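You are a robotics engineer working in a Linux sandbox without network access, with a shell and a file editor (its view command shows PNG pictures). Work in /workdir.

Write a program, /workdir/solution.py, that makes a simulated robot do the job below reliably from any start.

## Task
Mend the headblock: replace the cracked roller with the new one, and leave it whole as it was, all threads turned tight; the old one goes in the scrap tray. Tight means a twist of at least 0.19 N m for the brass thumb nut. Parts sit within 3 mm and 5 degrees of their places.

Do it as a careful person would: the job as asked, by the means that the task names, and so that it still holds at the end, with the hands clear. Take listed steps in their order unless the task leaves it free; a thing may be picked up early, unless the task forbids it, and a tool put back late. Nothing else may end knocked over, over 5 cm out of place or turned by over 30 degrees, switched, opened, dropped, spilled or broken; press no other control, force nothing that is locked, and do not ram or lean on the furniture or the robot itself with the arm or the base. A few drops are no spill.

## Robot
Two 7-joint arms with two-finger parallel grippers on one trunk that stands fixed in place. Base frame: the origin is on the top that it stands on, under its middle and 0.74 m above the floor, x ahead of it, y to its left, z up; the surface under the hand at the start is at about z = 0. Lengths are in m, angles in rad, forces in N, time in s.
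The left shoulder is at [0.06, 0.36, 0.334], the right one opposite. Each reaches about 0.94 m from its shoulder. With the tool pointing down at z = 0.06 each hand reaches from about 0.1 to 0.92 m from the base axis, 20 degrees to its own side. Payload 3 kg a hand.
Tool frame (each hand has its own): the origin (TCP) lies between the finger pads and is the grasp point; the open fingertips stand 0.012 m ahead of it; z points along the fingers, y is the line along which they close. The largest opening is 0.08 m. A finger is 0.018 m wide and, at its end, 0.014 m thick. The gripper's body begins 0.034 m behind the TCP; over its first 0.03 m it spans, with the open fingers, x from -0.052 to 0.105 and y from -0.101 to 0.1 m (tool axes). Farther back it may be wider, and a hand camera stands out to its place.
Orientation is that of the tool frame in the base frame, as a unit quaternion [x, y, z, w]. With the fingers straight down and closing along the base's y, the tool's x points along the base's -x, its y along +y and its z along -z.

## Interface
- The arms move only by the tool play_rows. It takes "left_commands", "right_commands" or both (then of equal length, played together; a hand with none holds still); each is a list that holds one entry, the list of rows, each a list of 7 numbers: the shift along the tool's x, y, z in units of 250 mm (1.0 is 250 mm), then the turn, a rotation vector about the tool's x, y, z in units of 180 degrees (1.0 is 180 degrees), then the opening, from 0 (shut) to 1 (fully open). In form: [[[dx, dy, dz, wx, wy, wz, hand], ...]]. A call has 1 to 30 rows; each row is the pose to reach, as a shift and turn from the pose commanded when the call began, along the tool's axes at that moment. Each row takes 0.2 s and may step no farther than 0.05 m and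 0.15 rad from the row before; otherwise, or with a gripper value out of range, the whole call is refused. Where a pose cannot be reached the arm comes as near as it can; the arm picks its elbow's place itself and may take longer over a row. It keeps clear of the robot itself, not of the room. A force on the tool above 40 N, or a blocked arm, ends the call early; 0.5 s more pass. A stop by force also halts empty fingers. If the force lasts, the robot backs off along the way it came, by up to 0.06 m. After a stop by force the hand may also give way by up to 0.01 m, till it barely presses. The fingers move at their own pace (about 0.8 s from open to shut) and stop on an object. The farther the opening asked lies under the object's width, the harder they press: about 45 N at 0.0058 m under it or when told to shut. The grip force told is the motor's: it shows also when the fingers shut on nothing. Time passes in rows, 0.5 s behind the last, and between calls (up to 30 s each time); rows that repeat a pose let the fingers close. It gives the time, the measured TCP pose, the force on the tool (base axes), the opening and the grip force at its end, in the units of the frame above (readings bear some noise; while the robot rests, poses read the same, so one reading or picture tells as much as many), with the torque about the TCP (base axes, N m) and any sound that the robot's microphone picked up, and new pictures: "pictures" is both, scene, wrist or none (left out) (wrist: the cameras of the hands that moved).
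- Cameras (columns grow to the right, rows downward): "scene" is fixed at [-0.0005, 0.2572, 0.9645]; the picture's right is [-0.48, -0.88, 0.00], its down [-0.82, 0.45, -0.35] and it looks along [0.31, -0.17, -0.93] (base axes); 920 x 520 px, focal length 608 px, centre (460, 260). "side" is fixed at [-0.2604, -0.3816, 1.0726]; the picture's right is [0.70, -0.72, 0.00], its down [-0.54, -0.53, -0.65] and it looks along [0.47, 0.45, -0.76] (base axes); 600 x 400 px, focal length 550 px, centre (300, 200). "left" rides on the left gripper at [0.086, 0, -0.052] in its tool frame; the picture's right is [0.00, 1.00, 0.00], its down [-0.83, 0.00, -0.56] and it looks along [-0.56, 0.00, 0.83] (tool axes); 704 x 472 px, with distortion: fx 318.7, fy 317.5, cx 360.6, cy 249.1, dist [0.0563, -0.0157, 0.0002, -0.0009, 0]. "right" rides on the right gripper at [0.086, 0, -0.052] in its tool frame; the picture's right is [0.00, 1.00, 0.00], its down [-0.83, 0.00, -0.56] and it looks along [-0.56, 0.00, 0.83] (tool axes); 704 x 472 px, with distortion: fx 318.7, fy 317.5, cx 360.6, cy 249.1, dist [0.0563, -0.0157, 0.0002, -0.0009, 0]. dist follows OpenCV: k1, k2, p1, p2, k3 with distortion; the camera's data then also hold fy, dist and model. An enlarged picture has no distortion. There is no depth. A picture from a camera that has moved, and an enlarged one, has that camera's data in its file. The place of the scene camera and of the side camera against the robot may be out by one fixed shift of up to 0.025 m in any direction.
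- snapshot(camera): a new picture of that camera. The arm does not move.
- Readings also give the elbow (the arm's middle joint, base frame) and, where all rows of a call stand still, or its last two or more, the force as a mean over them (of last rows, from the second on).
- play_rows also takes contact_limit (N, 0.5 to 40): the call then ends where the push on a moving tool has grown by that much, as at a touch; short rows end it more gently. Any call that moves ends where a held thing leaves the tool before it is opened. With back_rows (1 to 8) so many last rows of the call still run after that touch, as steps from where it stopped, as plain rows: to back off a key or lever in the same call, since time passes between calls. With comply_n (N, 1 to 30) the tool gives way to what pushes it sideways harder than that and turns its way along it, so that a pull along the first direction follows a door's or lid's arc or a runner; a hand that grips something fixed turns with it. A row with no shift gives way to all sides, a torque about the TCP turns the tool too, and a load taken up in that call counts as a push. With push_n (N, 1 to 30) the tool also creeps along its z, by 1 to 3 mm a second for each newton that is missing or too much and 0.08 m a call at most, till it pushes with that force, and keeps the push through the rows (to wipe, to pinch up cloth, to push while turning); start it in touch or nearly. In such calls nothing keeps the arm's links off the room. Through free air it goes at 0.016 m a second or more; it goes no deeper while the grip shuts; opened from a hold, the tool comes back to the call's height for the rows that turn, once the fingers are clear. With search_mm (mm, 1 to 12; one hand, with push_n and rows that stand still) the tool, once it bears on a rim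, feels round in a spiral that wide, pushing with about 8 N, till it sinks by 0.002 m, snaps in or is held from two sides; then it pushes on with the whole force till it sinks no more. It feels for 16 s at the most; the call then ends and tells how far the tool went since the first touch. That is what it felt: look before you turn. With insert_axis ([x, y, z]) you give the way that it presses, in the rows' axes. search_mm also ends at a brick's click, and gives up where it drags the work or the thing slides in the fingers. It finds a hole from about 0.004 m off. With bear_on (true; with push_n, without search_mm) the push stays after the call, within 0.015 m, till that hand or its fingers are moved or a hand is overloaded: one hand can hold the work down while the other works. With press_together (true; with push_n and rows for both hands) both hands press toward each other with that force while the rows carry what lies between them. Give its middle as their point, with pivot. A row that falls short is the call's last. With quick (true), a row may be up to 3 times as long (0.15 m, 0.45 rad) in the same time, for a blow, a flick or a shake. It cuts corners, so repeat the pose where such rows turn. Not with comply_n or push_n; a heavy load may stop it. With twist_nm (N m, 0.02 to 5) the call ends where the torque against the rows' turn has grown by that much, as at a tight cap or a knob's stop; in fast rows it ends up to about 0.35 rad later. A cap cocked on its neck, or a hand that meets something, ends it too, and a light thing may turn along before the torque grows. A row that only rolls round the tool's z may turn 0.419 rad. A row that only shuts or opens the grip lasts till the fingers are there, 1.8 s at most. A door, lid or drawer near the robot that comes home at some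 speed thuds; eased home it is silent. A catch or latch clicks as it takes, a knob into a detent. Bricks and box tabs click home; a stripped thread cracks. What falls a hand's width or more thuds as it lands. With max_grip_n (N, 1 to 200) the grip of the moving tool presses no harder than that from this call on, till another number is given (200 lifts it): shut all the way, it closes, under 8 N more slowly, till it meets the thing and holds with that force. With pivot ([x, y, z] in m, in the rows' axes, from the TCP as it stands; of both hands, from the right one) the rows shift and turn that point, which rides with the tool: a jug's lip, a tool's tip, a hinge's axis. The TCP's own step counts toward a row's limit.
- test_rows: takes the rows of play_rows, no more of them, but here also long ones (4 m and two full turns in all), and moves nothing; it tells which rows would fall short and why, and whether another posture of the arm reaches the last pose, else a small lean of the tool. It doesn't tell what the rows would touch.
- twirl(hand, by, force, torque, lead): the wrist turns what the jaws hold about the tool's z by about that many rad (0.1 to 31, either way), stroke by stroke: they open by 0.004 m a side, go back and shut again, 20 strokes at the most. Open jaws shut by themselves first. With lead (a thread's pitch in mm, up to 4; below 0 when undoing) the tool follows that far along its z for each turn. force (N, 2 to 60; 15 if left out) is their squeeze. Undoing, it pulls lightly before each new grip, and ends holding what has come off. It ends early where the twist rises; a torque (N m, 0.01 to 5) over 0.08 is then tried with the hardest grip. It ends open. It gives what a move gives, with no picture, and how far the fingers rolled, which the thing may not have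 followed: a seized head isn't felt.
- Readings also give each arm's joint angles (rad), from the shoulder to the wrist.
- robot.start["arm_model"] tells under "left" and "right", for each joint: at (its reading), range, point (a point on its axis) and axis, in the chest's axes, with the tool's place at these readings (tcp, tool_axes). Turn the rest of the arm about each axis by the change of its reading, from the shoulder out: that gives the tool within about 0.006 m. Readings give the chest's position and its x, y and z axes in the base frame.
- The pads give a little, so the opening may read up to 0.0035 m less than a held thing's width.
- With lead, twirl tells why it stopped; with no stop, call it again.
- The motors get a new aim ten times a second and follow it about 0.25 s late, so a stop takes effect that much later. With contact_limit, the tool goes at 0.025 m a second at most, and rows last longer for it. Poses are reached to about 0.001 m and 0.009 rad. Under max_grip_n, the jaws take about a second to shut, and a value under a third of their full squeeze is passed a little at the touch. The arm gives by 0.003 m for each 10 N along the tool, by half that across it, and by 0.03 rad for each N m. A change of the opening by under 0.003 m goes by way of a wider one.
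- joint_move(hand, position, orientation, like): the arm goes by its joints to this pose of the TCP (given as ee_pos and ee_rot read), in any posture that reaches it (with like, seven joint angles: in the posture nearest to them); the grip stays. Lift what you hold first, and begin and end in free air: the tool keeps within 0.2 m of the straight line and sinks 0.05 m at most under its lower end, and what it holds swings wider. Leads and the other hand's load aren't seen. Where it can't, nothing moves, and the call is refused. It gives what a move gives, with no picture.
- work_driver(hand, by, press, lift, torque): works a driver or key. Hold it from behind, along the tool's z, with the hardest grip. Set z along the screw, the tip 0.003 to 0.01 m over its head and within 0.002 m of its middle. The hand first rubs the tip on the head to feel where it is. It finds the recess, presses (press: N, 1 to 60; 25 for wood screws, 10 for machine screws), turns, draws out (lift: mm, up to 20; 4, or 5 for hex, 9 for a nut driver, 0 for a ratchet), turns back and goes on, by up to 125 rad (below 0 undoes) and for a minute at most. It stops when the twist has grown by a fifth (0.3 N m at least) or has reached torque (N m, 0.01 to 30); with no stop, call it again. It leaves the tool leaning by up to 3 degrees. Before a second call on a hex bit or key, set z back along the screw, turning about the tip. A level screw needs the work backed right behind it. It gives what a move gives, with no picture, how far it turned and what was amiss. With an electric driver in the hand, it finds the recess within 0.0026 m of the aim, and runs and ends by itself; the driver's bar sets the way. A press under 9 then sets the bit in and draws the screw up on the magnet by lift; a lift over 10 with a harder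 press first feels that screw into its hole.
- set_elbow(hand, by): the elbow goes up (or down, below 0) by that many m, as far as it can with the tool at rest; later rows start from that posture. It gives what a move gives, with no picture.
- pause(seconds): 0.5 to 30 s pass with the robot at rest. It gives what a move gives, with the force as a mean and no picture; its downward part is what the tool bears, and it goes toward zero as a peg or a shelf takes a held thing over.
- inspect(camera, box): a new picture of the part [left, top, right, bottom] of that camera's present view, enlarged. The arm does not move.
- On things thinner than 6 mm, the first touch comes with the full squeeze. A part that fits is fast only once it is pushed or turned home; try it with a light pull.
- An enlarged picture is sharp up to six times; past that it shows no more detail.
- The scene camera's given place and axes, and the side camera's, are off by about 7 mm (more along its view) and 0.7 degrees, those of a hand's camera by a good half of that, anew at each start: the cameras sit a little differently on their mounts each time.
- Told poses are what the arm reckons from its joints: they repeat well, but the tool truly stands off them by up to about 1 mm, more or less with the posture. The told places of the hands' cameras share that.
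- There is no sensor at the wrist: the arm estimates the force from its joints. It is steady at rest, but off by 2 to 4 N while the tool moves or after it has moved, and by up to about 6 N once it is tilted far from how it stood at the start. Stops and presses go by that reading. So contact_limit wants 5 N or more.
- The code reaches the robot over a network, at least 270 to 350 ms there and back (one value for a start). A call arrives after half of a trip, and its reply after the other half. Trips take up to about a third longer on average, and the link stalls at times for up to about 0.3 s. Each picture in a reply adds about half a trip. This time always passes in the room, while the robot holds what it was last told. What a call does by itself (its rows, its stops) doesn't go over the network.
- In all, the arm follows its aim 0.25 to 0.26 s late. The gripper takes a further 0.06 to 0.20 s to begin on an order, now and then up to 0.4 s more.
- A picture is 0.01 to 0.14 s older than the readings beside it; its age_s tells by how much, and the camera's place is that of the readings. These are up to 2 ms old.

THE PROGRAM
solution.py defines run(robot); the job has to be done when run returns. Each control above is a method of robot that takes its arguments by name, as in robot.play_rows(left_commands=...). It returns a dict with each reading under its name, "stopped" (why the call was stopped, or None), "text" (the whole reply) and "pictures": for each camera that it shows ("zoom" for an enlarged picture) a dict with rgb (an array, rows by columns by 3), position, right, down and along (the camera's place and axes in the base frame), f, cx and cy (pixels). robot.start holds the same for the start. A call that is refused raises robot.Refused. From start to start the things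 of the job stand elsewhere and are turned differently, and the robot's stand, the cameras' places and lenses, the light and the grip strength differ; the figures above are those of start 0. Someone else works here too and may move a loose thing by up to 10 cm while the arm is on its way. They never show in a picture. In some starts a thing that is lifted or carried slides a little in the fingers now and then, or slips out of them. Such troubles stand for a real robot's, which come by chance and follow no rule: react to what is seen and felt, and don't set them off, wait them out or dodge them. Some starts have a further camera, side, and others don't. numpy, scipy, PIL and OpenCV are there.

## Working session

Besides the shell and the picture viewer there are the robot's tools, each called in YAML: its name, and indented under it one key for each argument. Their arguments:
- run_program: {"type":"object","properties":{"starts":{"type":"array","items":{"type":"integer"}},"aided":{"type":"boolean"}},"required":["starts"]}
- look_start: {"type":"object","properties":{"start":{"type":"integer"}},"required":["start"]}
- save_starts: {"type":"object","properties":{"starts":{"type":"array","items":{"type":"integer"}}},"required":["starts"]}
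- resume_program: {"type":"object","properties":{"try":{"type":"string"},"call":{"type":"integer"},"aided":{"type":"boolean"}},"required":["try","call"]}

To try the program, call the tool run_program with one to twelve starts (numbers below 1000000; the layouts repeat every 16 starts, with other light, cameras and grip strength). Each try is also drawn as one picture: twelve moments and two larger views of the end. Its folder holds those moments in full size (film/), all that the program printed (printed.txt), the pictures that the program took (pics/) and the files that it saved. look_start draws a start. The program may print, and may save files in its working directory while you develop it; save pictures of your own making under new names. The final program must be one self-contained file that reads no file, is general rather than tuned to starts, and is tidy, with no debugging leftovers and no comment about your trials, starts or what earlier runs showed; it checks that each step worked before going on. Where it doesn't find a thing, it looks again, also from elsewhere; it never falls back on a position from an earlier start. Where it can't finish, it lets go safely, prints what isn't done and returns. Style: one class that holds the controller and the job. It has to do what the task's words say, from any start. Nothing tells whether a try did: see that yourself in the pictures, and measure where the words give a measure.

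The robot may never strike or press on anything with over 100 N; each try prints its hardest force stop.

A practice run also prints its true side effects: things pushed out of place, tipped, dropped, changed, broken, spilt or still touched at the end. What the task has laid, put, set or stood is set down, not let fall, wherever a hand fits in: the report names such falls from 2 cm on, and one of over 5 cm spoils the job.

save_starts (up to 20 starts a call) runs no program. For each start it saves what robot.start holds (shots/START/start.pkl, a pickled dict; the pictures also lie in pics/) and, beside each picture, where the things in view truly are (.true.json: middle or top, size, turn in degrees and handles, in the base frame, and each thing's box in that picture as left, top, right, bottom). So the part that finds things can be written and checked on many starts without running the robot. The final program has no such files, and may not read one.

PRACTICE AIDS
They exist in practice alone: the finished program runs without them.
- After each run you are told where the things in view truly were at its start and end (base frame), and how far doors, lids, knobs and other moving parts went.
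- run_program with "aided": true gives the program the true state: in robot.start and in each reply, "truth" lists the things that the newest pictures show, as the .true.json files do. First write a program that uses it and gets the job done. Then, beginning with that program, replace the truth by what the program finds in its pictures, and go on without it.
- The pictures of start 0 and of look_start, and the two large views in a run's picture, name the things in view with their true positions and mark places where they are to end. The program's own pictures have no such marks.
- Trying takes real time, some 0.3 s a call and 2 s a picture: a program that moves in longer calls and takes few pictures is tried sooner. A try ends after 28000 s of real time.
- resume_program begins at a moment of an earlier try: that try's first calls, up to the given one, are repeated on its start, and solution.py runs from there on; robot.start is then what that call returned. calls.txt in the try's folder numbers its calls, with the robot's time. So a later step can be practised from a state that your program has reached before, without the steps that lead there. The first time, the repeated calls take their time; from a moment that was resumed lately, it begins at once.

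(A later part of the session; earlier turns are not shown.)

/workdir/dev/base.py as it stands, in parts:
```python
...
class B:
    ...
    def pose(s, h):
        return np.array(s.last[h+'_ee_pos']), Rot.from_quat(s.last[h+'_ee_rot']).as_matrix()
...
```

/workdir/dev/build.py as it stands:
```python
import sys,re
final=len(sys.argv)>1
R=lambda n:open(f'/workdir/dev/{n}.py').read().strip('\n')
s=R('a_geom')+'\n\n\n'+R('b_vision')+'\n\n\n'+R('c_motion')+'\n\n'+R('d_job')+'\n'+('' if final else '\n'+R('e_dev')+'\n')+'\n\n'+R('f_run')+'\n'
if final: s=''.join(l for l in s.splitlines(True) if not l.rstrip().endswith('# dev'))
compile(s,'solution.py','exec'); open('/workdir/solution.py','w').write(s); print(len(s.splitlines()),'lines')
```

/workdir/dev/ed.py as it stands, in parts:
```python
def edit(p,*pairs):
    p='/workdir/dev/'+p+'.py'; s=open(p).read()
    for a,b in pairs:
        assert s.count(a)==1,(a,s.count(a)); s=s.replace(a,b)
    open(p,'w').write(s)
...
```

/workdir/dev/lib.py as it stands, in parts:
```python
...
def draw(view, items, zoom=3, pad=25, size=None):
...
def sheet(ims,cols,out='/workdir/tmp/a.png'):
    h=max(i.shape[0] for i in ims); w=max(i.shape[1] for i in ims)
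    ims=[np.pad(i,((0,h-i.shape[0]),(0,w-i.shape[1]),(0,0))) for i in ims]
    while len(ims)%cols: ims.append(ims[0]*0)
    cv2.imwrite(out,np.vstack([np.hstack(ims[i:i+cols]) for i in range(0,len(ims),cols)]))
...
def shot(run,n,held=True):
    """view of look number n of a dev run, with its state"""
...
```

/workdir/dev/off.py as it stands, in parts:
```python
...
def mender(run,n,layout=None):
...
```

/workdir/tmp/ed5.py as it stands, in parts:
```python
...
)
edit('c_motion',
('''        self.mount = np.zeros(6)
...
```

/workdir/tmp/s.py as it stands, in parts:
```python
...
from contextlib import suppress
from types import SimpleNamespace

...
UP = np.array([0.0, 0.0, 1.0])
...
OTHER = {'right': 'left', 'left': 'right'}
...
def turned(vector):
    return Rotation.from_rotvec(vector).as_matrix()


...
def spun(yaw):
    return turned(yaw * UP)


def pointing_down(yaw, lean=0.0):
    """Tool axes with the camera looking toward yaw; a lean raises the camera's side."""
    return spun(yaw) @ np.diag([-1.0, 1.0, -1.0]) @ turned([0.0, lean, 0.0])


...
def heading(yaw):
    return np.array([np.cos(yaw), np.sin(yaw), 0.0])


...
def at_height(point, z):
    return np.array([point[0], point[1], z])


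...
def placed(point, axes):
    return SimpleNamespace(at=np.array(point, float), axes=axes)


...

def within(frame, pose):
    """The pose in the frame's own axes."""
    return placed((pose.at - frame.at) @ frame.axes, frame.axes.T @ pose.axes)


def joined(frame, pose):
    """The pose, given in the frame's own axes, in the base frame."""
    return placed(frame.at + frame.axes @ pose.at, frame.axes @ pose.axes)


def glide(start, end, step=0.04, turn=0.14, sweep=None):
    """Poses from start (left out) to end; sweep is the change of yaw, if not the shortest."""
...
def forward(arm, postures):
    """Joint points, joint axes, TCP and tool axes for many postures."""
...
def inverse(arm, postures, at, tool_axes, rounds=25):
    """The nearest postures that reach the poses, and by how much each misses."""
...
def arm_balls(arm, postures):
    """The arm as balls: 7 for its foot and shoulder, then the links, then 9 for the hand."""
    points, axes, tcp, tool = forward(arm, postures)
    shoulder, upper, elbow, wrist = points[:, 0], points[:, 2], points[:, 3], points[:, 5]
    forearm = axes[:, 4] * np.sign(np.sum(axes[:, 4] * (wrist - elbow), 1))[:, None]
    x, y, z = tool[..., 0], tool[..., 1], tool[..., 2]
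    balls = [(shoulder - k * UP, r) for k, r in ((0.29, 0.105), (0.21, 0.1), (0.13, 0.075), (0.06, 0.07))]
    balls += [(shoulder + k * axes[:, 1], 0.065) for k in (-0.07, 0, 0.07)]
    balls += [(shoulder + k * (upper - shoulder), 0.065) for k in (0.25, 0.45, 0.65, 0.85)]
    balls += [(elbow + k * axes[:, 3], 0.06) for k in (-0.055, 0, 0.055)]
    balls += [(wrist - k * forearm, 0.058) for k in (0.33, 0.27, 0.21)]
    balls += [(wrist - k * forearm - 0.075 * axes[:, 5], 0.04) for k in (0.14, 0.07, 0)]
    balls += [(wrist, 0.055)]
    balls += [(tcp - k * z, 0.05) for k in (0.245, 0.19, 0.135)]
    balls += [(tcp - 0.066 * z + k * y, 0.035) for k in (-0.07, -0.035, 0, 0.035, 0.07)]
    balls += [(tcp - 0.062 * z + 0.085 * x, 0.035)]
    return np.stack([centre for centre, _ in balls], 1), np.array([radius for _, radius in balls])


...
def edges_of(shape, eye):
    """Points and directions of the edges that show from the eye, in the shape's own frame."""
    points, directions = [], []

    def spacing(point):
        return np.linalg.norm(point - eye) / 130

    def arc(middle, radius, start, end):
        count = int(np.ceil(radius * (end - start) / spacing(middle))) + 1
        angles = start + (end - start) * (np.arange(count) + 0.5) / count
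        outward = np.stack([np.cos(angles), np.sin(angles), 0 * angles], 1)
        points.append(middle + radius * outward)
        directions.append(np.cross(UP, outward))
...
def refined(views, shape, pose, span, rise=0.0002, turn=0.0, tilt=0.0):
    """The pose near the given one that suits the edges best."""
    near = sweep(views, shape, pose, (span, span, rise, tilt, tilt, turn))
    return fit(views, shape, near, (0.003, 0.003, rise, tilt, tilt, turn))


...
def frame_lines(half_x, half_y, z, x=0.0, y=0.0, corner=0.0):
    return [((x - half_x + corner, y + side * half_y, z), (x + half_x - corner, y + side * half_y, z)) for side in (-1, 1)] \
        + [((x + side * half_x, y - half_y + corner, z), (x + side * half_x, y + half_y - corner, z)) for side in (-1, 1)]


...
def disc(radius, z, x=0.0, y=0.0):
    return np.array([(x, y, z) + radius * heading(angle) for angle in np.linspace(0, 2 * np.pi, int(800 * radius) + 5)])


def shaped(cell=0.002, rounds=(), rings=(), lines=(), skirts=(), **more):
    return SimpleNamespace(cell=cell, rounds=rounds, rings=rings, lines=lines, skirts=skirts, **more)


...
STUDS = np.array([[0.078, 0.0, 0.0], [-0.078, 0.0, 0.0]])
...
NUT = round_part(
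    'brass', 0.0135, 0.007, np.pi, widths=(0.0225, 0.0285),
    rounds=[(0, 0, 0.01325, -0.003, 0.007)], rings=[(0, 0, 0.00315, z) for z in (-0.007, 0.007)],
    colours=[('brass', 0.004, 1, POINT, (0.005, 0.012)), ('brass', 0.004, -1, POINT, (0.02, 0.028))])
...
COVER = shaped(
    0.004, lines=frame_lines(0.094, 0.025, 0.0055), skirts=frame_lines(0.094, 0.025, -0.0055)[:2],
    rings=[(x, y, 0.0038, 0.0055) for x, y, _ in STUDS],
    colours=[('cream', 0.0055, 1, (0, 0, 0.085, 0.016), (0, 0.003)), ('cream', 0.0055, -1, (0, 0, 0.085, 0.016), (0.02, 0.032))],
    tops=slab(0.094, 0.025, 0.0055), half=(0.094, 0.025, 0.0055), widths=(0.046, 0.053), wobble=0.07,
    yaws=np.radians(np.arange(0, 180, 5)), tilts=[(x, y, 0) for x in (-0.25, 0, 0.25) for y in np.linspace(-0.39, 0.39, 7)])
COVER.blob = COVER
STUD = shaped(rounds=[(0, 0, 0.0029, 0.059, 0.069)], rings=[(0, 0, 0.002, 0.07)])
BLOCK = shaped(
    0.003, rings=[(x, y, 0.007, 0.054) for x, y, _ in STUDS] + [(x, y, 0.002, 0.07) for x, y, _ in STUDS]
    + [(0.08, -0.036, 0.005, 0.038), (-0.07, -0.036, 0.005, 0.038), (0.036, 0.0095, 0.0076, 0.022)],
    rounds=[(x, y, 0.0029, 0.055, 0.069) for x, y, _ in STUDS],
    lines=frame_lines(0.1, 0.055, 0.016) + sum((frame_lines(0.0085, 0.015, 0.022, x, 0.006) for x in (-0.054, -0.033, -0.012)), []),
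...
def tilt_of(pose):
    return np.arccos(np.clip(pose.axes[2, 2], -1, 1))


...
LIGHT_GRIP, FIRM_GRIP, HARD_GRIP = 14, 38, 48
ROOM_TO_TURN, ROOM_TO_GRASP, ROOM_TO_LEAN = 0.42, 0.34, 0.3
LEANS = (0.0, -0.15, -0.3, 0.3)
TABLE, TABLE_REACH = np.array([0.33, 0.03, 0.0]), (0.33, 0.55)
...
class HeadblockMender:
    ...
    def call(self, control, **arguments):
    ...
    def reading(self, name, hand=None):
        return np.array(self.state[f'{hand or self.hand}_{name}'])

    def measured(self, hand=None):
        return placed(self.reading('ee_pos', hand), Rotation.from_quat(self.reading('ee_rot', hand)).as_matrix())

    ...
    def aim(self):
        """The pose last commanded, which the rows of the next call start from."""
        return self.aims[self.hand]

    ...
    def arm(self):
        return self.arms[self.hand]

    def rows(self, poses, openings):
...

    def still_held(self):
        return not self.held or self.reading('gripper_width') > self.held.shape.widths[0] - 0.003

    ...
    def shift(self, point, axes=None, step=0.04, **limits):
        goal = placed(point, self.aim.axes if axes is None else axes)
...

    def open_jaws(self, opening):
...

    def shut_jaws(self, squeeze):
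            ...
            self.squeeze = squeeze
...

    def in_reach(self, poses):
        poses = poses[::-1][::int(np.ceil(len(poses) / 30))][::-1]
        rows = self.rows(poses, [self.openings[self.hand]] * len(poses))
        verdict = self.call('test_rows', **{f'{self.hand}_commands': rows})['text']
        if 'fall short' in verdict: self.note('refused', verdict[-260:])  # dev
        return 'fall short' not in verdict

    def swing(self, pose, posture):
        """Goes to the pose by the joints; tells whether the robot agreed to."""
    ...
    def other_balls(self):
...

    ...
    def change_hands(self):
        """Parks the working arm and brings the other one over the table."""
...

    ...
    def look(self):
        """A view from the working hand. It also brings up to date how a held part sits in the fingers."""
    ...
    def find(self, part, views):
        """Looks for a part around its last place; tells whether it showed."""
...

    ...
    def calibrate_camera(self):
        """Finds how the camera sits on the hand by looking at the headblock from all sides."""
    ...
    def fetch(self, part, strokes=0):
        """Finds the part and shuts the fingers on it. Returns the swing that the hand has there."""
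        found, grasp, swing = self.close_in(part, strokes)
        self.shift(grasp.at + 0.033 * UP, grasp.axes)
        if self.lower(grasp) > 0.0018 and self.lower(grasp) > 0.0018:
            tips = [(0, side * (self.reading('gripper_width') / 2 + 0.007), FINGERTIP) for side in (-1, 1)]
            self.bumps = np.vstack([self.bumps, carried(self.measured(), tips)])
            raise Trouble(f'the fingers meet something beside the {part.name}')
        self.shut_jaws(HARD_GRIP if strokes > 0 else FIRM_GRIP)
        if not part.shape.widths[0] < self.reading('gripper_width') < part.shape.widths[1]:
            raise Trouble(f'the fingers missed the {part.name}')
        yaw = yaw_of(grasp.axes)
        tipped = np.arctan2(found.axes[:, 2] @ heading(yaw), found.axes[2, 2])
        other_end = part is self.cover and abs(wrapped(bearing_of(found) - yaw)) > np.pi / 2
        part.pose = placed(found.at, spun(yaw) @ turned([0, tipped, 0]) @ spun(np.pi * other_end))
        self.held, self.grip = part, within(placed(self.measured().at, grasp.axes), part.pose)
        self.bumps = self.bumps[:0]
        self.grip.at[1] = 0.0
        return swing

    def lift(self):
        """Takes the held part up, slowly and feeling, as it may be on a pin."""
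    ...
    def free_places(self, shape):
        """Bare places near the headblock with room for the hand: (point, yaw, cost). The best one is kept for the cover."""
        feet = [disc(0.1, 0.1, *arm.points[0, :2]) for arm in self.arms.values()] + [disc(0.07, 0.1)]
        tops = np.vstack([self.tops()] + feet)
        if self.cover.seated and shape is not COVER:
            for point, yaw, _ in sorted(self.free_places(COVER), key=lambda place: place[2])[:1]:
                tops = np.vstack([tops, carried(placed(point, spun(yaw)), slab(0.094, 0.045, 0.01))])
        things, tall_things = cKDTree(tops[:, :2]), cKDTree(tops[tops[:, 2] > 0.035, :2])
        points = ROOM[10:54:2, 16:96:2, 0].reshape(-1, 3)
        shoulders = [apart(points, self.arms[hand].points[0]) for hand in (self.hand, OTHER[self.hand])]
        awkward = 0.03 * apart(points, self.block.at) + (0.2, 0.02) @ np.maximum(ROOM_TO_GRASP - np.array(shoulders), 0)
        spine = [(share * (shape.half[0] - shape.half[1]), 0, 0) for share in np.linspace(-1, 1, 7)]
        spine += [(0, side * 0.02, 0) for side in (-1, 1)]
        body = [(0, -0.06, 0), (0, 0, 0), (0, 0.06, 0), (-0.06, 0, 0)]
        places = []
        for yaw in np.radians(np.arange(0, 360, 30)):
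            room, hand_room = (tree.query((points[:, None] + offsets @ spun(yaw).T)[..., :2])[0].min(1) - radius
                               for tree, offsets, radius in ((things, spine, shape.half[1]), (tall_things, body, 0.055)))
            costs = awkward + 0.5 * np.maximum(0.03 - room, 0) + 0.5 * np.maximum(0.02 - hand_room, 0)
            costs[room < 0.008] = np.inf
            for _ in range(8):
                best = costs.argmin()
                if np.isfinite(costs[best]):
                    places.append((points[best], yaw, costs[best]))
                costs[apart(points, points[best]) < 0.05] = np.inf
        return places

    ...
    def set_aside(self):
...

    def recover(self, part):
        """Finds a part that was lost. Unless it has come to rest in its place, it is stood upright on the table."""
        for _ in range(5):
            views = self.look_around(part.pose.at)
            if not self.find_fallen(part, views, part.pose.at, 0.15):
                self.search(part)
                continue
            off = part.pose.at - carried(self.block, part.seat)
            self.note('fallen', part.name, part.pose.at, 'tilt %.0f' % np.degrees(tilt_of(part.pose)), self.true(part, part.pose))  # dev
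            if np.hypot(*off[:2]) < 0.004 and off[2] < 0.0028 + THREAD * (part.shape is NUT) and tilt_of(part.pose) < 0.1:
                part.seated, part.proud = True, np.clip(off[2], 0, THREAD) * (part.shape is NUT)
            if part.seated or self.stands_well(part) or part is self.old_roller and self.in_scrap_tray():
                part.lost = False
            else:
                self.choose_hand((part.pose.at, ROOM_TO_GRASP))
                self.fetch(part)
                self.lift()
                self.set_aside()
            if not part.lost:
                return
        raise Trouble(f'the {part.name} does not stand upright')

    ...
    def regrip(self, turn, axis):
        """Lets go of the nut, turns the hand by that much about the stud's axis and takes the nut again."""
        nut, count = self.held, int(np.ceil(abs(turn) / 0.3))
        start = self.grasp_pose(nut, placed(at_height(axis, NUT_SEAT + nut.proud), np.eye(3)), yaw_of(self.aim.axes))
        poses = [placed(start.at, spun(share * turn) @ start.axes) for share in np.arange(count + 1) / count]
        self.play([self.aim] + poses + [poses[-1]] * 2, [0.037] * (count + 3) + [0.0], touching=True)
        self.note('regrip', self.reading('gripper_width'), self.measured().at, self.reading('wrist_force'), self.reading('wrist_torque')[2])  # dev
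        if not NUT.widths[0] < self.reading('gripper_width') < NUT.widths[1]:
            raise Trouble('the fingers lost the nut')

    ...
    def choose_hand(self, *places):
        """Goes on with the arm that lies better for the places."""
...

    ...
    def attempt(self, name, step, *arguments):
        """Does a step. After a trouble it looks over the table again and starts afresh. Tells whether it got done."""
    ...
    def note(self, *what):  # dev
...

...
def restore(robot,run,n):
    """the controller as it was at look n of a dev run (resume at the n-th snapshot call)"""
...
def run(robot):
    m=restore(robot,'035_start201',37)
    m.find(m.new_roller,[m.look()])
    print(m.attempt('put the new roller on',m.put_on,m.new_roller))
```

```bash
cd /workdir && cat > dev/x2.py <<'E'
def run(robot):
    m=restore(robot,'035_start201',37)
    m.openings['right']=0.044
    m.shift(np.array([0.2,0.15,0.2]))
    out=open('map.txt','w')
    def ok(p,axes):
        a=placed(at_height(p,0.2),axes); path=glide(m.aim,a,1.0,0.7)+[placed(at_height(p,0.1),axes),placed(p,axes)]
        t=m.call('test_rows',right_commands=m.rows(path,[0.044]*len(path)))['text']
        i=t.find('fall short'); print(p,t[i:][:300] if i>=0 else 'ok',file=out)
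        return 'fall short' not in t or 'no clear posture' not in t and 'no posture' not in t
    for name,c,bs,lo0 in (('foot',np.array([0.06,0.36,0]),(-110,-90,-60,-30,0),0.1),('trunk',np.zeros(3),(0,45,90),0.07)):
        for b in np.radians(bs):
            row=[]
            for off,lean in ((0,0),(0,-0.25),(0,-0.45),(180,0.45),(180,0.75)):
                lo,hi=lo0,lo0+0.128
                for _ in range(5):
                    d=(lo+hi)/2
                    if ok(c+d*heading(b)+0.021*UP,pointing_down(b+np.pi+np.radians(off),lean)): hi=d
                    else: lo=d
                row.append(hi)
            print(name,round(np.degrees(b)),np.array(row).round(3),flush=True)
E
dev/xp
```

```text
(no output)
```

resume_program:
  try: "035_start201"
  call: 225

```text
start 201: the program ran to its end; ended at 600 s after 201 calls; force stops 0; side effects: none; picture: runs/037_start201/film.png
truly, at the start (base frame, m): headblock middle [0.164, 0.01, 0.035], turned -73.0 degrees; new roller middle [0.145, 0.182, 0.01], turned -7.0 degrees; head cover middle [0.164, 0.01, 0.053], turned -73.0 degrees; brass thumb nut middle [0.141, 0.085, 0.065], turned -73.0 degrees; brass thumb nut middle [0.186, -0.064, 0.065], turned -73.0 degrees; cracked roller middle [0.162, -0.028, 0.034], turned -73.0 degrees; scrap tray top [0.325, -0.205, 0.004], turned -84.0 degrees; headblock leaflet middle [0.547, -0.083, 0.133], turned -78.0 degrees; green tile block middle [0.56, 0.36, 0.048], turned 89.0 degrees; scrap tray middle [0.325, -0.205, 0.014], turned -84.0 degrees; red tour shirt middle [0.337, -0.469, 0.032], its own corners (two of the hem, then the upper outer ends) [[0.416, -0.465, 0.001], [0.344, -0.473, 0.001], [0.288, -0.371, 0.001], [0.392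, -0.546, 0.001]], the middle of its top edge [0.253, -0.447, 0.005], 20% lying open; red pedal plug middle [0.593, -0.59, -0.005], turned 92.0 degrees
truly, at the end (base frame, m): headblock middle [0.164, 0.01, 0.035], turned -73.0 degrees; new roller middle [0.086, 0.23, 0.01], turned -3.0 degrees; head cover middle [0.3, 0.07, 0.006], turned -30.0 degrees; brass thumb nut middle [0.299, -0.07, 0.007], turned 112.0 degrees; brass thumb nut middle [0.2, -0.169, 0.007], turned 1.0 degrees; cracked roller middle [0.326, -0.206, 0.014], turned -86.0 degrees; green spares tray middle [0.295, 0.221, 0.006], turned -93.0 degrees; plectrum tin middle [0.14, 0.4, 0.008], turned -87.0 degrees; step four key middle [0.569, 0.689, 0.123], slid to -0.0 (shut 0.0, open 0.003); step five key middle [0.611, 0.689, 0.123], slid to -0.0 (shut 0.0, open 0.003); step three key middle [0.527, 0.689, 0.123], slid to -0.0 (shut 0.0, open 0.003); green tour shirt middle [0.343, 0.491, 0.032], its own corners (two of the hem, then the upper outer ends) [[0.264, 0.487, 0.001], [0.336, 0.495, 0.001], [0.392, 0.393, 0.001], [0.288, 0.568, 0.001]], the middle of its top edge [0.427, 0.469, 0.005], 20% lying open; step six key middle [0.653, 0.689, 0.123], slid to -0.0 (shut 0.0, open 0.003); step two key middle [0.485, 0.689, 0.123], slid to -0.0 (shut 0.0, open 0.003); step seven key middle [0.695, 0.689, 0.123], slid to -0.0 (shut 0.0, open 0.003); step one key middle [0.443, 0.689, 0.123], slid to -0.0 (shut 0.0, open 0.003)
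truly, parts that move: step four key slides from 0 (shut) to 3 (open) mm: -0 at the start, -0 to -0 on the way, -0 at the end; step five key slides from 0 (shut) to 3 (open) mm: -0 at the start, -0 to -0 on the way, -0 at the end; step three key slides from 0 (shut) to 3 (open) mm: -0 at the start, -0 to -0 on the way, -0 at the end; step six key slides from 0 (shut) to 3 (open) mm: -0 at the start, -0 to -0 on the way, -0 at the end; step two key slides from 0 (shut) to 3 (open) mm: -0 at the start, -0 to -0 on the way, -0 at the end; step seven key slides from 0 (shut) to 3 (open) mm: -0 at the start, -0 to -0 on the way, -0 at the end; step one key slides from 0 (shut) to 3 (open) mm: -0 at the start, -0 to -0 on the way, -0 at the end
foot -110 [0.164 0.152 0.14  0.176 0.228]
foot -90 [0.156 0.144 0.132 0.172 0.14 ]
foot -60 [0.16  0.144 0.132 0.176 0.144]
foot -30 [0.16  0.144 0.132 0.176 0.144]
foot 0 [0.156 0.144 0.132 0.172 0.14 ]
trunk 0 [0.086 0.074 0.074 0.086 0.074]
trunk 45 [0.086 0.074 0.074 0.086 0.074]
trunk 90 [0.198 0.106 0.198 0.09  0.198]
```

```bash
cd /workdir && cat > tmp/ed1.py <<'E'
import sys; sys.path.insert(0,'dev'); from ed import *
edit('a_geom',("((0.29, 0.105), (0.21, 0.1), (0.13, 0.075), (0.06, 0.07))","((0.25, 0.133), (0.19, 0.09), (0.13, 0.075), (0.06, 0.07))"))
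edit('c_motion',("LEANS = (0.0, -0.15, -0.3, 0.3)","LEANS = (0.0, -0.16, -0.32, -0.48, 0.32)"))
edit('d_job',("(0.2, 0.02) @","(0.2, 0.06) @"))
E
python3 tmp/ed1.py; cat > dev/x2.py <<'E'
def run(robot):
    m=restore(robot,'035_start201',37)
    m.find(m.new_roller,[m.look()])
    print(m.attempt('put the new roller on',m.put_on,m.new_roller))
E
dev/xp
```

```text
(no output)
```

resume_program:
  try: "035_start201"
  call: 225

```text
start 201: the program ran to its end; ended at 641 s after 72 calls; force stops 0; side effects: none; picture: runs/038_start201/film.png
truly, at the start (base frame, m): headblock middle [0.164, 0.01, 0.035], turned -73.0 degrees; new roller middle [0.145, 0.182, 0.01], turned -7.0 degrees; head cover middle [0.164, 0.01, 0.053], turned -73.0 degrees; brass thumb nut middle [0.141, 0.085, 0.065], turned -73.0 degrees; brass thumb nut middle [0.186, -0.064, 0.065], turned -73.0 degrees; cracked roller middle [0.162, -0.028, 0.034], turned -73.0 degrees; scrap tray top [0.325, -0.205, 0.004], turned -84.0 degrees; headblock leaflet middle [0.547, -0.083, 0.133], turned -78.0 degrees; green tile block middle [0.56, 0.36, 0.048], turned 89.0 degrees; scrap tray middle [0.325, -0.205, 0.014], turned -84.0 degrees; red tour shirt middle [0.337, -0.469, 0.032], its own corners (two of the hem, then the upper outer ends) [[0.416, -0.465, 0.001], [0.344, -0.473, 0.001], [0.288, -0.371, 0.001], [0.392, -0.546, 0.001]], the middle of its top edge [0.253, -0.447, 0.005], 20% lying open; red pedal plug middle [0.593, -0.59, -0.005], turned 92.0 degrees
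truly, at the end (base frame, m): headblock middle [0.164, 0.01, 0.035], turned -73.0 degrees; new roller middle [0.164, -0.028, 0.034], turned 74.0 degrees; head cover middle [0.3, 0.07, 0.006], turned -30.0 degrees; brass thumb nut middle [0.2, -0.169, 0.007], turned 1.0 degrees; cracked roller middle [0.326, -0.206, 0.014], turned -86.0 degrees; scrap tray middle [0.325, -0.206, 0.014], turned -84.0 degrees; green spares tray middle [0.295, 0.221, 0.006], turned -93.0 degrees; headblock leaflet middle [0.547, -0.083, 0.133], turned -78.0 degrees; step four key middle [0.569, 0.689, 0.123], slid to -0.0 (shut 0.0, open 0.003); step five key middle [0.611, 0.689, 0.123], slid to -0.0 (shut 0.0, open 0.003); step three key middle [0.527, 0.689, 0.123], slid to -0.0 (shut 0.0, open 0.003); step six key middle [0.653, 0.689, 0.123], slid to -0.0 (shut 0.0, open 0.003); step two key middle [0.485, 0.689, 0.123], slid to -0.0 (shut 0.0, open 0.003); step seven key middle [0.695, 0.689, 0.123], slid to -0.0 (shut 0.0, open 0.003); step one key middle [0.443, 0.689, 0.123], slid to -0.0 (shut 0.0, open 0.003); step eight key middle [0.737, 0.689, 0.123], slid to -0.0 (shut 0.0, open 0.003)
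truly, parts that move: step four key slides from 0 (shut) to 3 (open) mm: -0 at the start, -0 to -0 on the way, -0 at the end; step five key slides from 0 (shut) to 3 (open) mm: -0 at the start, -0 to -0 on the way, -0 at the end; step three key slides from 0 (shut) to 3 (open) mm: -0 at the start, -0 to -0 on the way, -0 at the end; step six key slides from 0 (shut) to 3 (open) mm: -0 at the start, -0 to -0 on the way, -0 at the end; step two key slides from 0 (shut) to 3 (open) mm: -0 at the start, -0 to -0 on the way, -0 at the end; step seven key slides from 0 (shut) to 3 (open) mm: -0 at the start, -0 to -0 on the way, -0 at the end; step one key slides from 0 (shut) to 3 (open) mm: -0 at the start, -0 to -0 on the way, -0 at the end; step eight key slides from 0 (shut) to 3 (open) mm: -0 at the start, -0 to -0 on the way, -0 at the end
put the new roller on: the fingers meet something beside the new roller.
True
```

```bash
cd /workdir && dev/lg 038_start201 0 700 "sight" | cut -c1-250 | head -50
```

```text
534.0 look 38 [0.1444 0.1819 0.1408]
534.0 STEP put the new roller on
534.0 plan 55 margin -0.011 room 0.007 [0.0859 0.2304 0.0205] yaw 85 lean -0.48
538.4 look 39 [0.0854 0.2301 0.1405]
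540.8 stop None [0.0861 0.2314 0.0864] [0.0868 0.2316 0.0604] [-1.7 1.3 -0.2]
540.8 look 40 [0.0861 0.2314 0.0864]
540.8 fetch new roller q 0.95 [0.0866 0.2317 0.0096] [-0.2679 0.1348 -0.3096] 
542.3 stop None [0.0862 0.2313 0.0864] [0.0866 0.2317 0.0531] [-1.8 0.9 0.1]
543.4 stop None [0.0862 0.2313 0.0864] [0.0866 0.2317 0.0201] [-1.8 1. 0.2]
543.4 lower gap 66.3 off [-0.4 -0.4] [-1.8 1. 0.2]
544.4 stop None [0.0862 0.2313 0.0864] [0.0866 0.2317 0.0201] [-1.7 0.9 0.4]
544.4 lower gap 66.3 off [-0.4 -0.4] [-1.7 0.9 0.4]
544.4 TROUBLE the fingers meet something beside the new roller
545.6 STEP put the new roller on
551.4 look 41 [0.2802 0.0506 0.36 ]
555.7 look 42 [ 0.3002 -0.1502 0.4196]
558.8 look 43 [0.2991 0.1205 0.4006]
558.8 block q 0.54 s 406 [0.164 0.0097 0.0001] [ 0.5197 -0.4621 0.0506] turn 0.07 
558.8 plan 55 margin -0.012 room -0.013 [0.0868 0.2316 0.0204] yaw 85 lean -0.48
565.0 refused right hand would fall short: row 1, 2 (row 1: the arm would meet the robot's body; short by 0.036 m and 0.0 rad; no clear posture reaches the last pose from here; it does with 
565.0 plan 56 margin -0.006 room -0.018 [0.0868 0.2316 0.0204] yaw 107 lean -0.48
567.1 look 44 [0.0867 0.2316 0.1405]
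567.1 plan 39 margin -0.009 room 0.012 [0.0868 0.2313 0.032 ] yaw 90 lean -0.48
574.8 stop row 11 contact [0.0876 0.2316 0.035 ] [0.0868 0.2313 0.012 ] [ 0. -0.6 -0.2]
574.8 lower gap 3.0 off [0.8 0.3] [ 0. -0.6 -0.2]
577.6 stop None [0.0868 0.2069 0.0369] [0.0868 0.2013 0.035 ] [-0.4 -0.3 16.6]
579.2 stop None [0.0872 0.205 0.0681] [0.0868 0.2069 0.0769] [-1.2 2.3 -1.3]
579.2 plan 8 margin -0.008 room 0.009 [0.0868 0.2013 0.0205] yaw 107 lean 0.00
582.1 look 45 [0.0867 0.2016 0.1397]
582.1 plan 40 margin -0.006 room 0.008 [0.0852 0.221 0.0205] yaw 107 lean -0.32
584.8 look 46 [0.0852 0.221 0.1397]
586.8 look 47 [0.085 0.2222 0.0597]
586.8 fetch new roller q 0.93 [0.0858 0.221 0.0101] [-0.1529 -0.1963 0.4428] 
590.6 lower gap -0.8 off [-0. 0.5] [-1.2 -0.1 1.2]
592.2 shut 38 0.03 36.1 [-1.4 -0.1 1.3]
594.2 plan 64 margin 0.123 room 0.017 [ 0.2996 -0.0107 0.0244] yaw -120 lean -0.30
600.3 look 48 [ 0.298 -0.0111 0.0586]
600.3 grip new roller q 0.99 [ 0.8847 0.0416 0.1536 0.0863 0.2988 -0.4634] w 0.03 
604.1 stop row 7 contact [ 0.2998 -0.0115 0.0209] [ 0.2992 -0.0113 0.0169] [-2.4 -0.7 1.5]
604.1 lower gap 0.0 off [ 0.6 -0.2] [-2.4 -0.7 1.5]
606.6 plan 13 margin 0.077 room 0.018 [ 0.3006 -0.0101 0.0209] yaw -140 lean 0.00
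608.9 look 49 [ 0.3008 -0.0111 0.1403]
611.0 look 50 [ 0.2996 -0.0098 0.0612]
611.0 fetch new roller q 0.97 [ 0.2996 -0.0099 0.0094] [-0.0567 -0.0161 -0.5635] 
614.8 lower gap -0.4 off [0. 0.1] [-1.7 0.5 -0.2]
616.4 shut 38 0.0312 36.6 [-1.3 0.1 -0.4]
618.5 plan 3 margin 0.030 room 0.005 [ 0.1635 -0.0283 0.0441] yaw 162 lean 0.00
622.3 look 51 [ 0.1635 -0.0282 0.0945]
622.3 grip new roller q 0.97 [ 0.1033 -0.1952 -0.5067 0.0332 0.1972 -0.0018] w 0.0312 
622.3 block q 0.54 s 366 [0.164 0.011 0.0001] [0.0038 1.2713 0.1321] turn 0.13 
```

```bash
cd /workdir && cat > tmp/t1.py <<'E'
exec(open('dev/off.py').read())
run='034_start124'
ims=[]
for n in (37,38,42,43,44,46,47):
    v=shot(run,n); m=mender(run,45 if n>40 else 38)
    ims.append(draw(v,[(COVER,m.cover.pose)],size=400))
sheet(ims,4)
E
python3 tmp/t1.py
```

```text
(no output)
```

View /workdir/tmp/a.png

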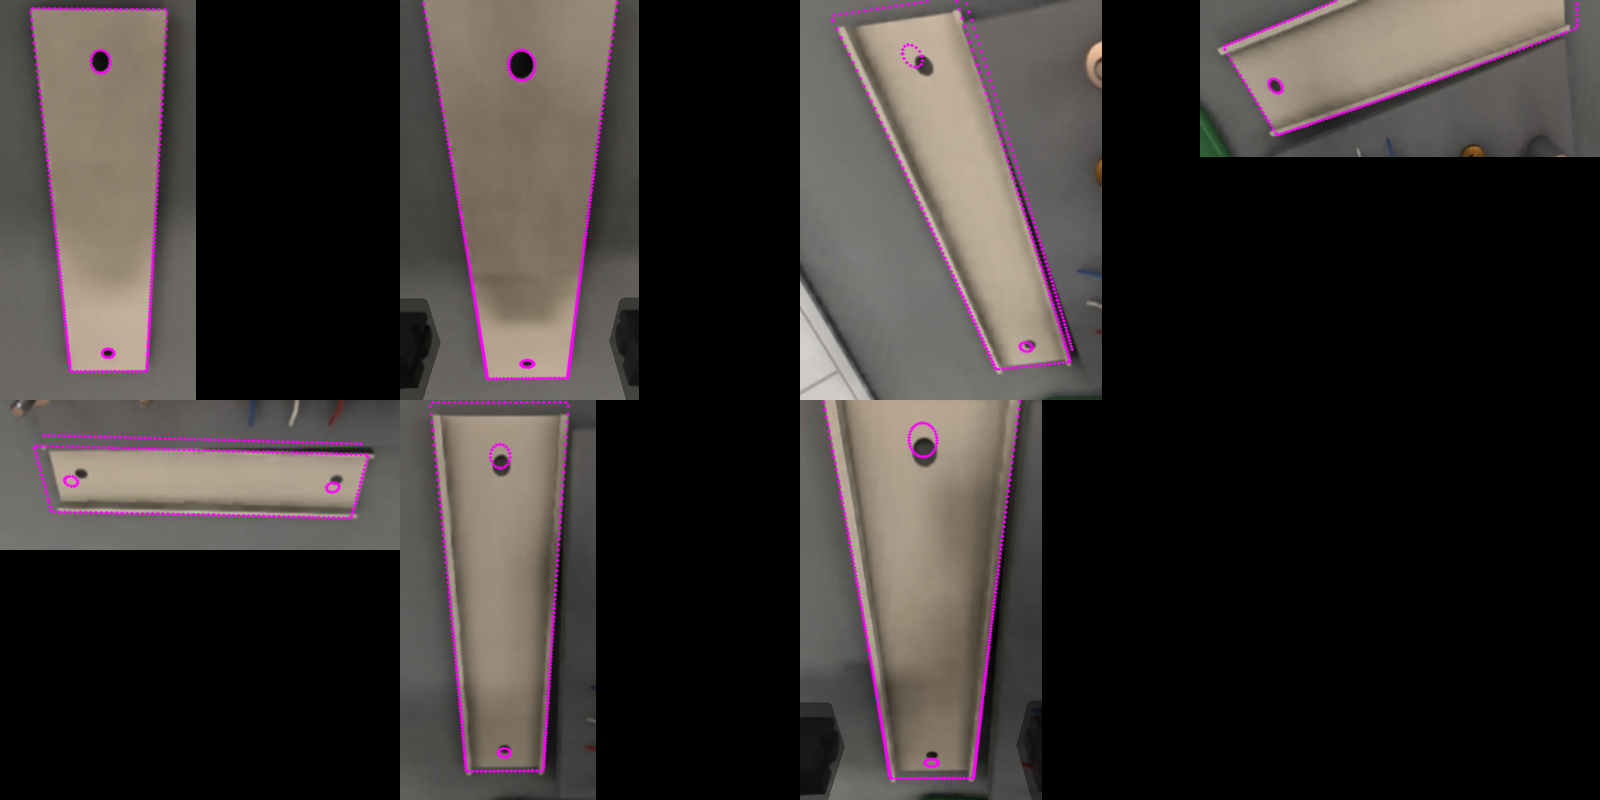

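```bash
cd /workdir && python3 dev/build.py && cat > tmp/t1.py <<'E'
exec(open('dev/off.py').read())
m=mender('035_start201',37); arm=m.arms['right']; print(arm.low,arm.high)
rng=np.random.default_rng(0)
other=m.other_balls()
for M in ((0.45,0,0.45),(0.5,0,0.42),(0.42,0,0.5)):
  for roll in (-45,0,45):
    axes=pointing_down(-np.pi/2,np.pi/2)@spun(np.radians(roll))
    seeds=rng.uniform(arm.low*.6+arm.high*.4-.8,arm.low*.4+arm.high*.6+.8,(200,7)); seeds[:,1]=rng.uniform(-.5,.5,200); seeds[:,3]=2
    Q,miss=inverse(arm,seeds,np.array(M)+[0,-0.007,0],axes,60)
    Q2,miss2=inverse(arm,Q,np.array(M)+[0,-0.13,0],axes,60)
    lim=np.minimum(np.minimum(Q-arm.low,arm.high-Q).min(1),np.minimum(Q2-arm.low,arm.high-Q2).min(1))
    elbow=forward(arm,Q)[0][:,3]
    park=np.array([0.6, -0.1, -0.86, 1.75, -0.08, 1.45, -0.8])
    score=np.where((miss<1e-3)&(miss2<1e-3)&(elbow[:,2]>.5),np.minimum(lim,.5)-0.05*np.linalg.norm(Q-park,axis=1),-9)
    b=score.argmax(); print(M,roll,'%.2f'%lim[b],Q[b].round(2),Q2[b].round(2),elbow[b].round(2))
E
python3 tmp/t1.py
```

```text
1742 lines
[-2.8623 -1.7279 -2.8623  0.1047 -2.8623 -0.576  -3.6477] [2.8623 1.7279 2.8623 3.0369 2.8623 3.1241 2.0769]
(0.45, 0, 0.45) -45 0.46 [ 0.85 -0.3  -0.38  2.47  1.78  1.12  0.1 ] [ 0.7  -0.46 -0.55  2.57  1.49  1.28  0.17] [ 0.07 -0.4   0.66]
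(0.45, 0, 0.45) 0 0.46 [ 0.85 -0.3  -0.39  2.47  1.78  1.12  0.88] [ 0.7  -0.46 -0.55  2.57  1.49  1.28  0.95] [ 0.07 -0.4   0.66]
(0.45, 0, 0.45) 45 0.34 [ 0.66 -0.29 -0.22  2.47  1.8   1.17  1.68] [ 0.52 -0.42 -0.39  2.57  1.53  1.36  1.73] [ 0.06 -0.38  0.66]
(0.5, 0, 0.42) -45 0.59 [ 0.98 -0.12 -0.59  2.35  1.78  1.23  0.06] [ 0.85 -0.24 -0.74  2.44  1.53  1.37  0.09] [ 0.12 -0.36  0.66]
(0.5, 0, 0.42) 0 0.59 [ 0.98 -0.12 -0.59  2.35  1.78  1.23  0.84] [ 0.85 -0.24 -0.74  2.44  1.53  1.37  0.87] [ 0.12 -0.36  0.66]
(0.5, 0, 0.42) 45 0.42 [ 0.76 -0.1  -0.37  2.35  1.79  1.25  1.63] [ 0.62 -0.2  -0.53  2.44  1.56  1.43  1.66] [ 0.11 -0.35  0.66]
(0.42, 0, 0.5) -45 0.43 [ 0.77 -0.44 -0.25  2.49  1.76  1.05  0.22] [ 0.63 -0.62 -0.44  2.61  1.47  1.22  0.31] [ 0.03 -0.42  0.65]
(0.42, 0, 0.5) 0 0.43 [ 0.75 -0.44 -0.24  2.49  1.76  1.05  1.  ] [ 0.61 -0.62 -0.42  2.61  1.47  1.23  1.09] [ 0.03 -0.42  0.65]
(0.42, 0, 0.5) 45 0.21 [ 0.54 -0.43 -0.06  2.5   1.8   1.13  1.8 ] [ 0.41 -0.57 -0.27  2.61  1.53  1.34  1.87] [ 0.01 -0.39  0.66]
```

```bash
cd /workdir && cat > tmp/ed1.py <<'E'
import sys; sys.path.insert(0,'dev'); from ed import *
edit('b_vision',
("""    points, directions = [], []

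    def spacing""","""    shape = shape.underside if eye[2] < 0 and shape.underside else shape
    points, directions = [], []

    def spacing"""),
("""def shaped(cell=0.002, rounds=(), rings=(), lines=(), skirts=(), **more):
    return SimpleNamespace(cell=cell, rounds=rounds, rings=rings, lines=lines, skirts=skirts, **more)""",
"""def shaped(cell=0.002, rounds=(), rings=(), lines=(), skirts=(), underside=None, **more):
    return SimpleNamespace(cell=cell, rounds=rounds, rings=rings, lines=lines, skirts=skirts, underside=underside, **more)"""),
("""COVER.blob = COVER
""","""COVER.blob = COVER
COVER.underside = shaped(
    lines=frame_lines(0.094, 0.025, -0.0055)[:2] + frame_lines(0.094, 0.022, -0.0055)[:2] + frame_lines(0.094, 0.022, 0.0025)[2:]
    + [side for x, y, _ in STUDS for side in pairwise(disc(0.0038, 0.0025, x, y))],
    skirts=frame_lines(0.094, 0.025, 0.0055)[:2])
"""))
edit('a_geom',("from types import","from itertools import pairwise\nfrom types import"))
edit('d_job',
("""    def recover(self, part):""",'''    def turn_over(self):
        """Passes the held part to the other hand, which takes it from the opposite side."""
        part, holder, posture = self.held, self.hand, np.array([0.9, -0.25, -0.5, 2.42, 1.7, 1.2, -0.7])
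        self.shift(at_height(self.aim.at, 0.45))
        self.look()
        sideways = pointing_down(-self.arm.side * np.pi / 2, np.pi / 2) @ spun(-self.arm.side * np.pi / 4)
        if self.swing(placed([0.47, 0.0, 0.47], sideways), posture):
            pose, (beside, turn) = joined(self.measured(), self.grip), (0.03, 0.0) if part is self.cover else (0.0, np.pi / 2)
            take = min((joined(pose, placed((beside, 0, part.shape.half[2]), pointing_down(turn + way))) for way in (0, np.pi)),
                       key=lambda tool: tool.axes[0, 0])
            self.hand, self.held = OTHER[holder], None
            with suppress(Trouble):
                self.open_jaws(2 * part.shape.half[1] + 0.018)
                if self.swing(backed(take, 0.12), posture) and self.shift(backed(take, 0.03).at, take.axes) \\
                        and self.shift(take.at, take.axes, 0.005, touching=True, contact_limit=8):
                    self.shut_jaws(FIRM_GRIP)
                    if self.holds(part):
                        holder, self.grip = self.hand, within(self.measured(), pose)
            self.note('handover', holder, self.reading('gripper_width'), self.reading('wrist_force'))  # dev
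            self.hand = OTHER[holder]
            with suppress(Trouble):
                self.open_jaws(2 * part.shape.half[1] + 0.018)
                self.shift(backed(self.aim, 0.12).at, step=0.02)
                self.change_hands()
            self.hand, self.held = holder, part
        self.look()

    def recover(self, part):'''),
("""                self.choose_hand((part.pose.at, ROOM_TO_GRASP))
                self.fetch(part)
                self.lift()
                self.set_aside()
""","""                upside_down = tilt_of(part.pose) > 2.3
                if upside_down and OTHER[self.hand] not in self.calibrated:
                    self.change_hands()
                    self.calibrate_camera()
                self.choose_hand((part.pose.at, ROOM_TO_GRASP))
                self.fetch(part)
                self.lift()
                if upside_down:
                    self.turn_over()
                self.set_aside()
"""),
("""        if not part.shape.widths[0] < self.reading('gripper_width') < part.shape.widths[1]:""","""        if not self.holds(part):"""),
("""        if not NUT.widths[0] < self.reading('gripper_width') < NUT.widths[1]:""","""        if not self.holds(nut):"""))
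edit('c_motion',("""    def still_held(self):""","""    def holds(self, part):
        return part.shape.widths[0] < self.reading('gripper_width') < part.shape.widths[1]

    def still_held(self):"""))
edit('a_geom',("""def within(frame""","""def backed(tool, by):
    return placed(tool.at - by * tool.axes[:, 2], tool.axes)


def within(frame"""))
E
python3 tmp/ed1.py; python3 dev/build.py; python3 dev/undef.py; python3 --version
cat > tmp/t1.py <<'E'
exec(open('dev/off.py').read())
run='034_start124'
ims=[]
for ns,k in (((37,),38),((37,38),38),((39,40,41),45),((42,43,44),45),((46,),45),((46,47),45)):
    V=[shot(run,n) for n in ns]; m=mender(run,k); p=m.cover.pose
    a=refined(V,COVER,p,0.006,0.002,0.03,0.03)
    b=refined(V,COVER,placed(p.at,p.axes@turned([np.pi,0,0])),0.006,0.002,0.03,0.03)
    print(ns,'up q%.2f s%.0f'%(a.quality,a.support),a.at,'down q%.2f s%.0f'%(b.quality,b.support),b.at)
    ims.append(draw(V[-1],[(COVER,b)],size=400))
sheet(ims[3:],3)
E
python3 tmp/t1.py
```

```text
1788 lines
undefined set()
no attr {'__dict__'}
unused methods {'mend', '__init__'}
unused {'run'}
Python 3.13.15
(37,) up q0.98 s236 [ 0.4757 -0.2129  0.005 ] down q0.49 s194 [ 0.4756 -0.2127  0.0052]
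(37, 38) up q0.95 s532 [ 0.4757 -0.213   0.0051] down q0.47 s440 [ 0.4758 -0.2132  0.0051]
(39, 40, 41) up q0.78 s292 [0.3343 0.1271 0.0054] down q0.72 s399 [0.3339 0.1299 0.0058]
(42, 43, 44) up q0.61 s402 [0.3343 0.1257 0.0054] down q0.78 s813 [0.3337 0.1295 0.0055]
(46,) up q0.86 s187 [0.3345 0.1216 0.0055] down q0.98 s390 [0.3336 0.1292 0.0058]
(46, 47) up q0.81 s433 [0.3345 0.1226 0.0054] down q0.94 s879 [0.3336 0.1297 0.0056]
```

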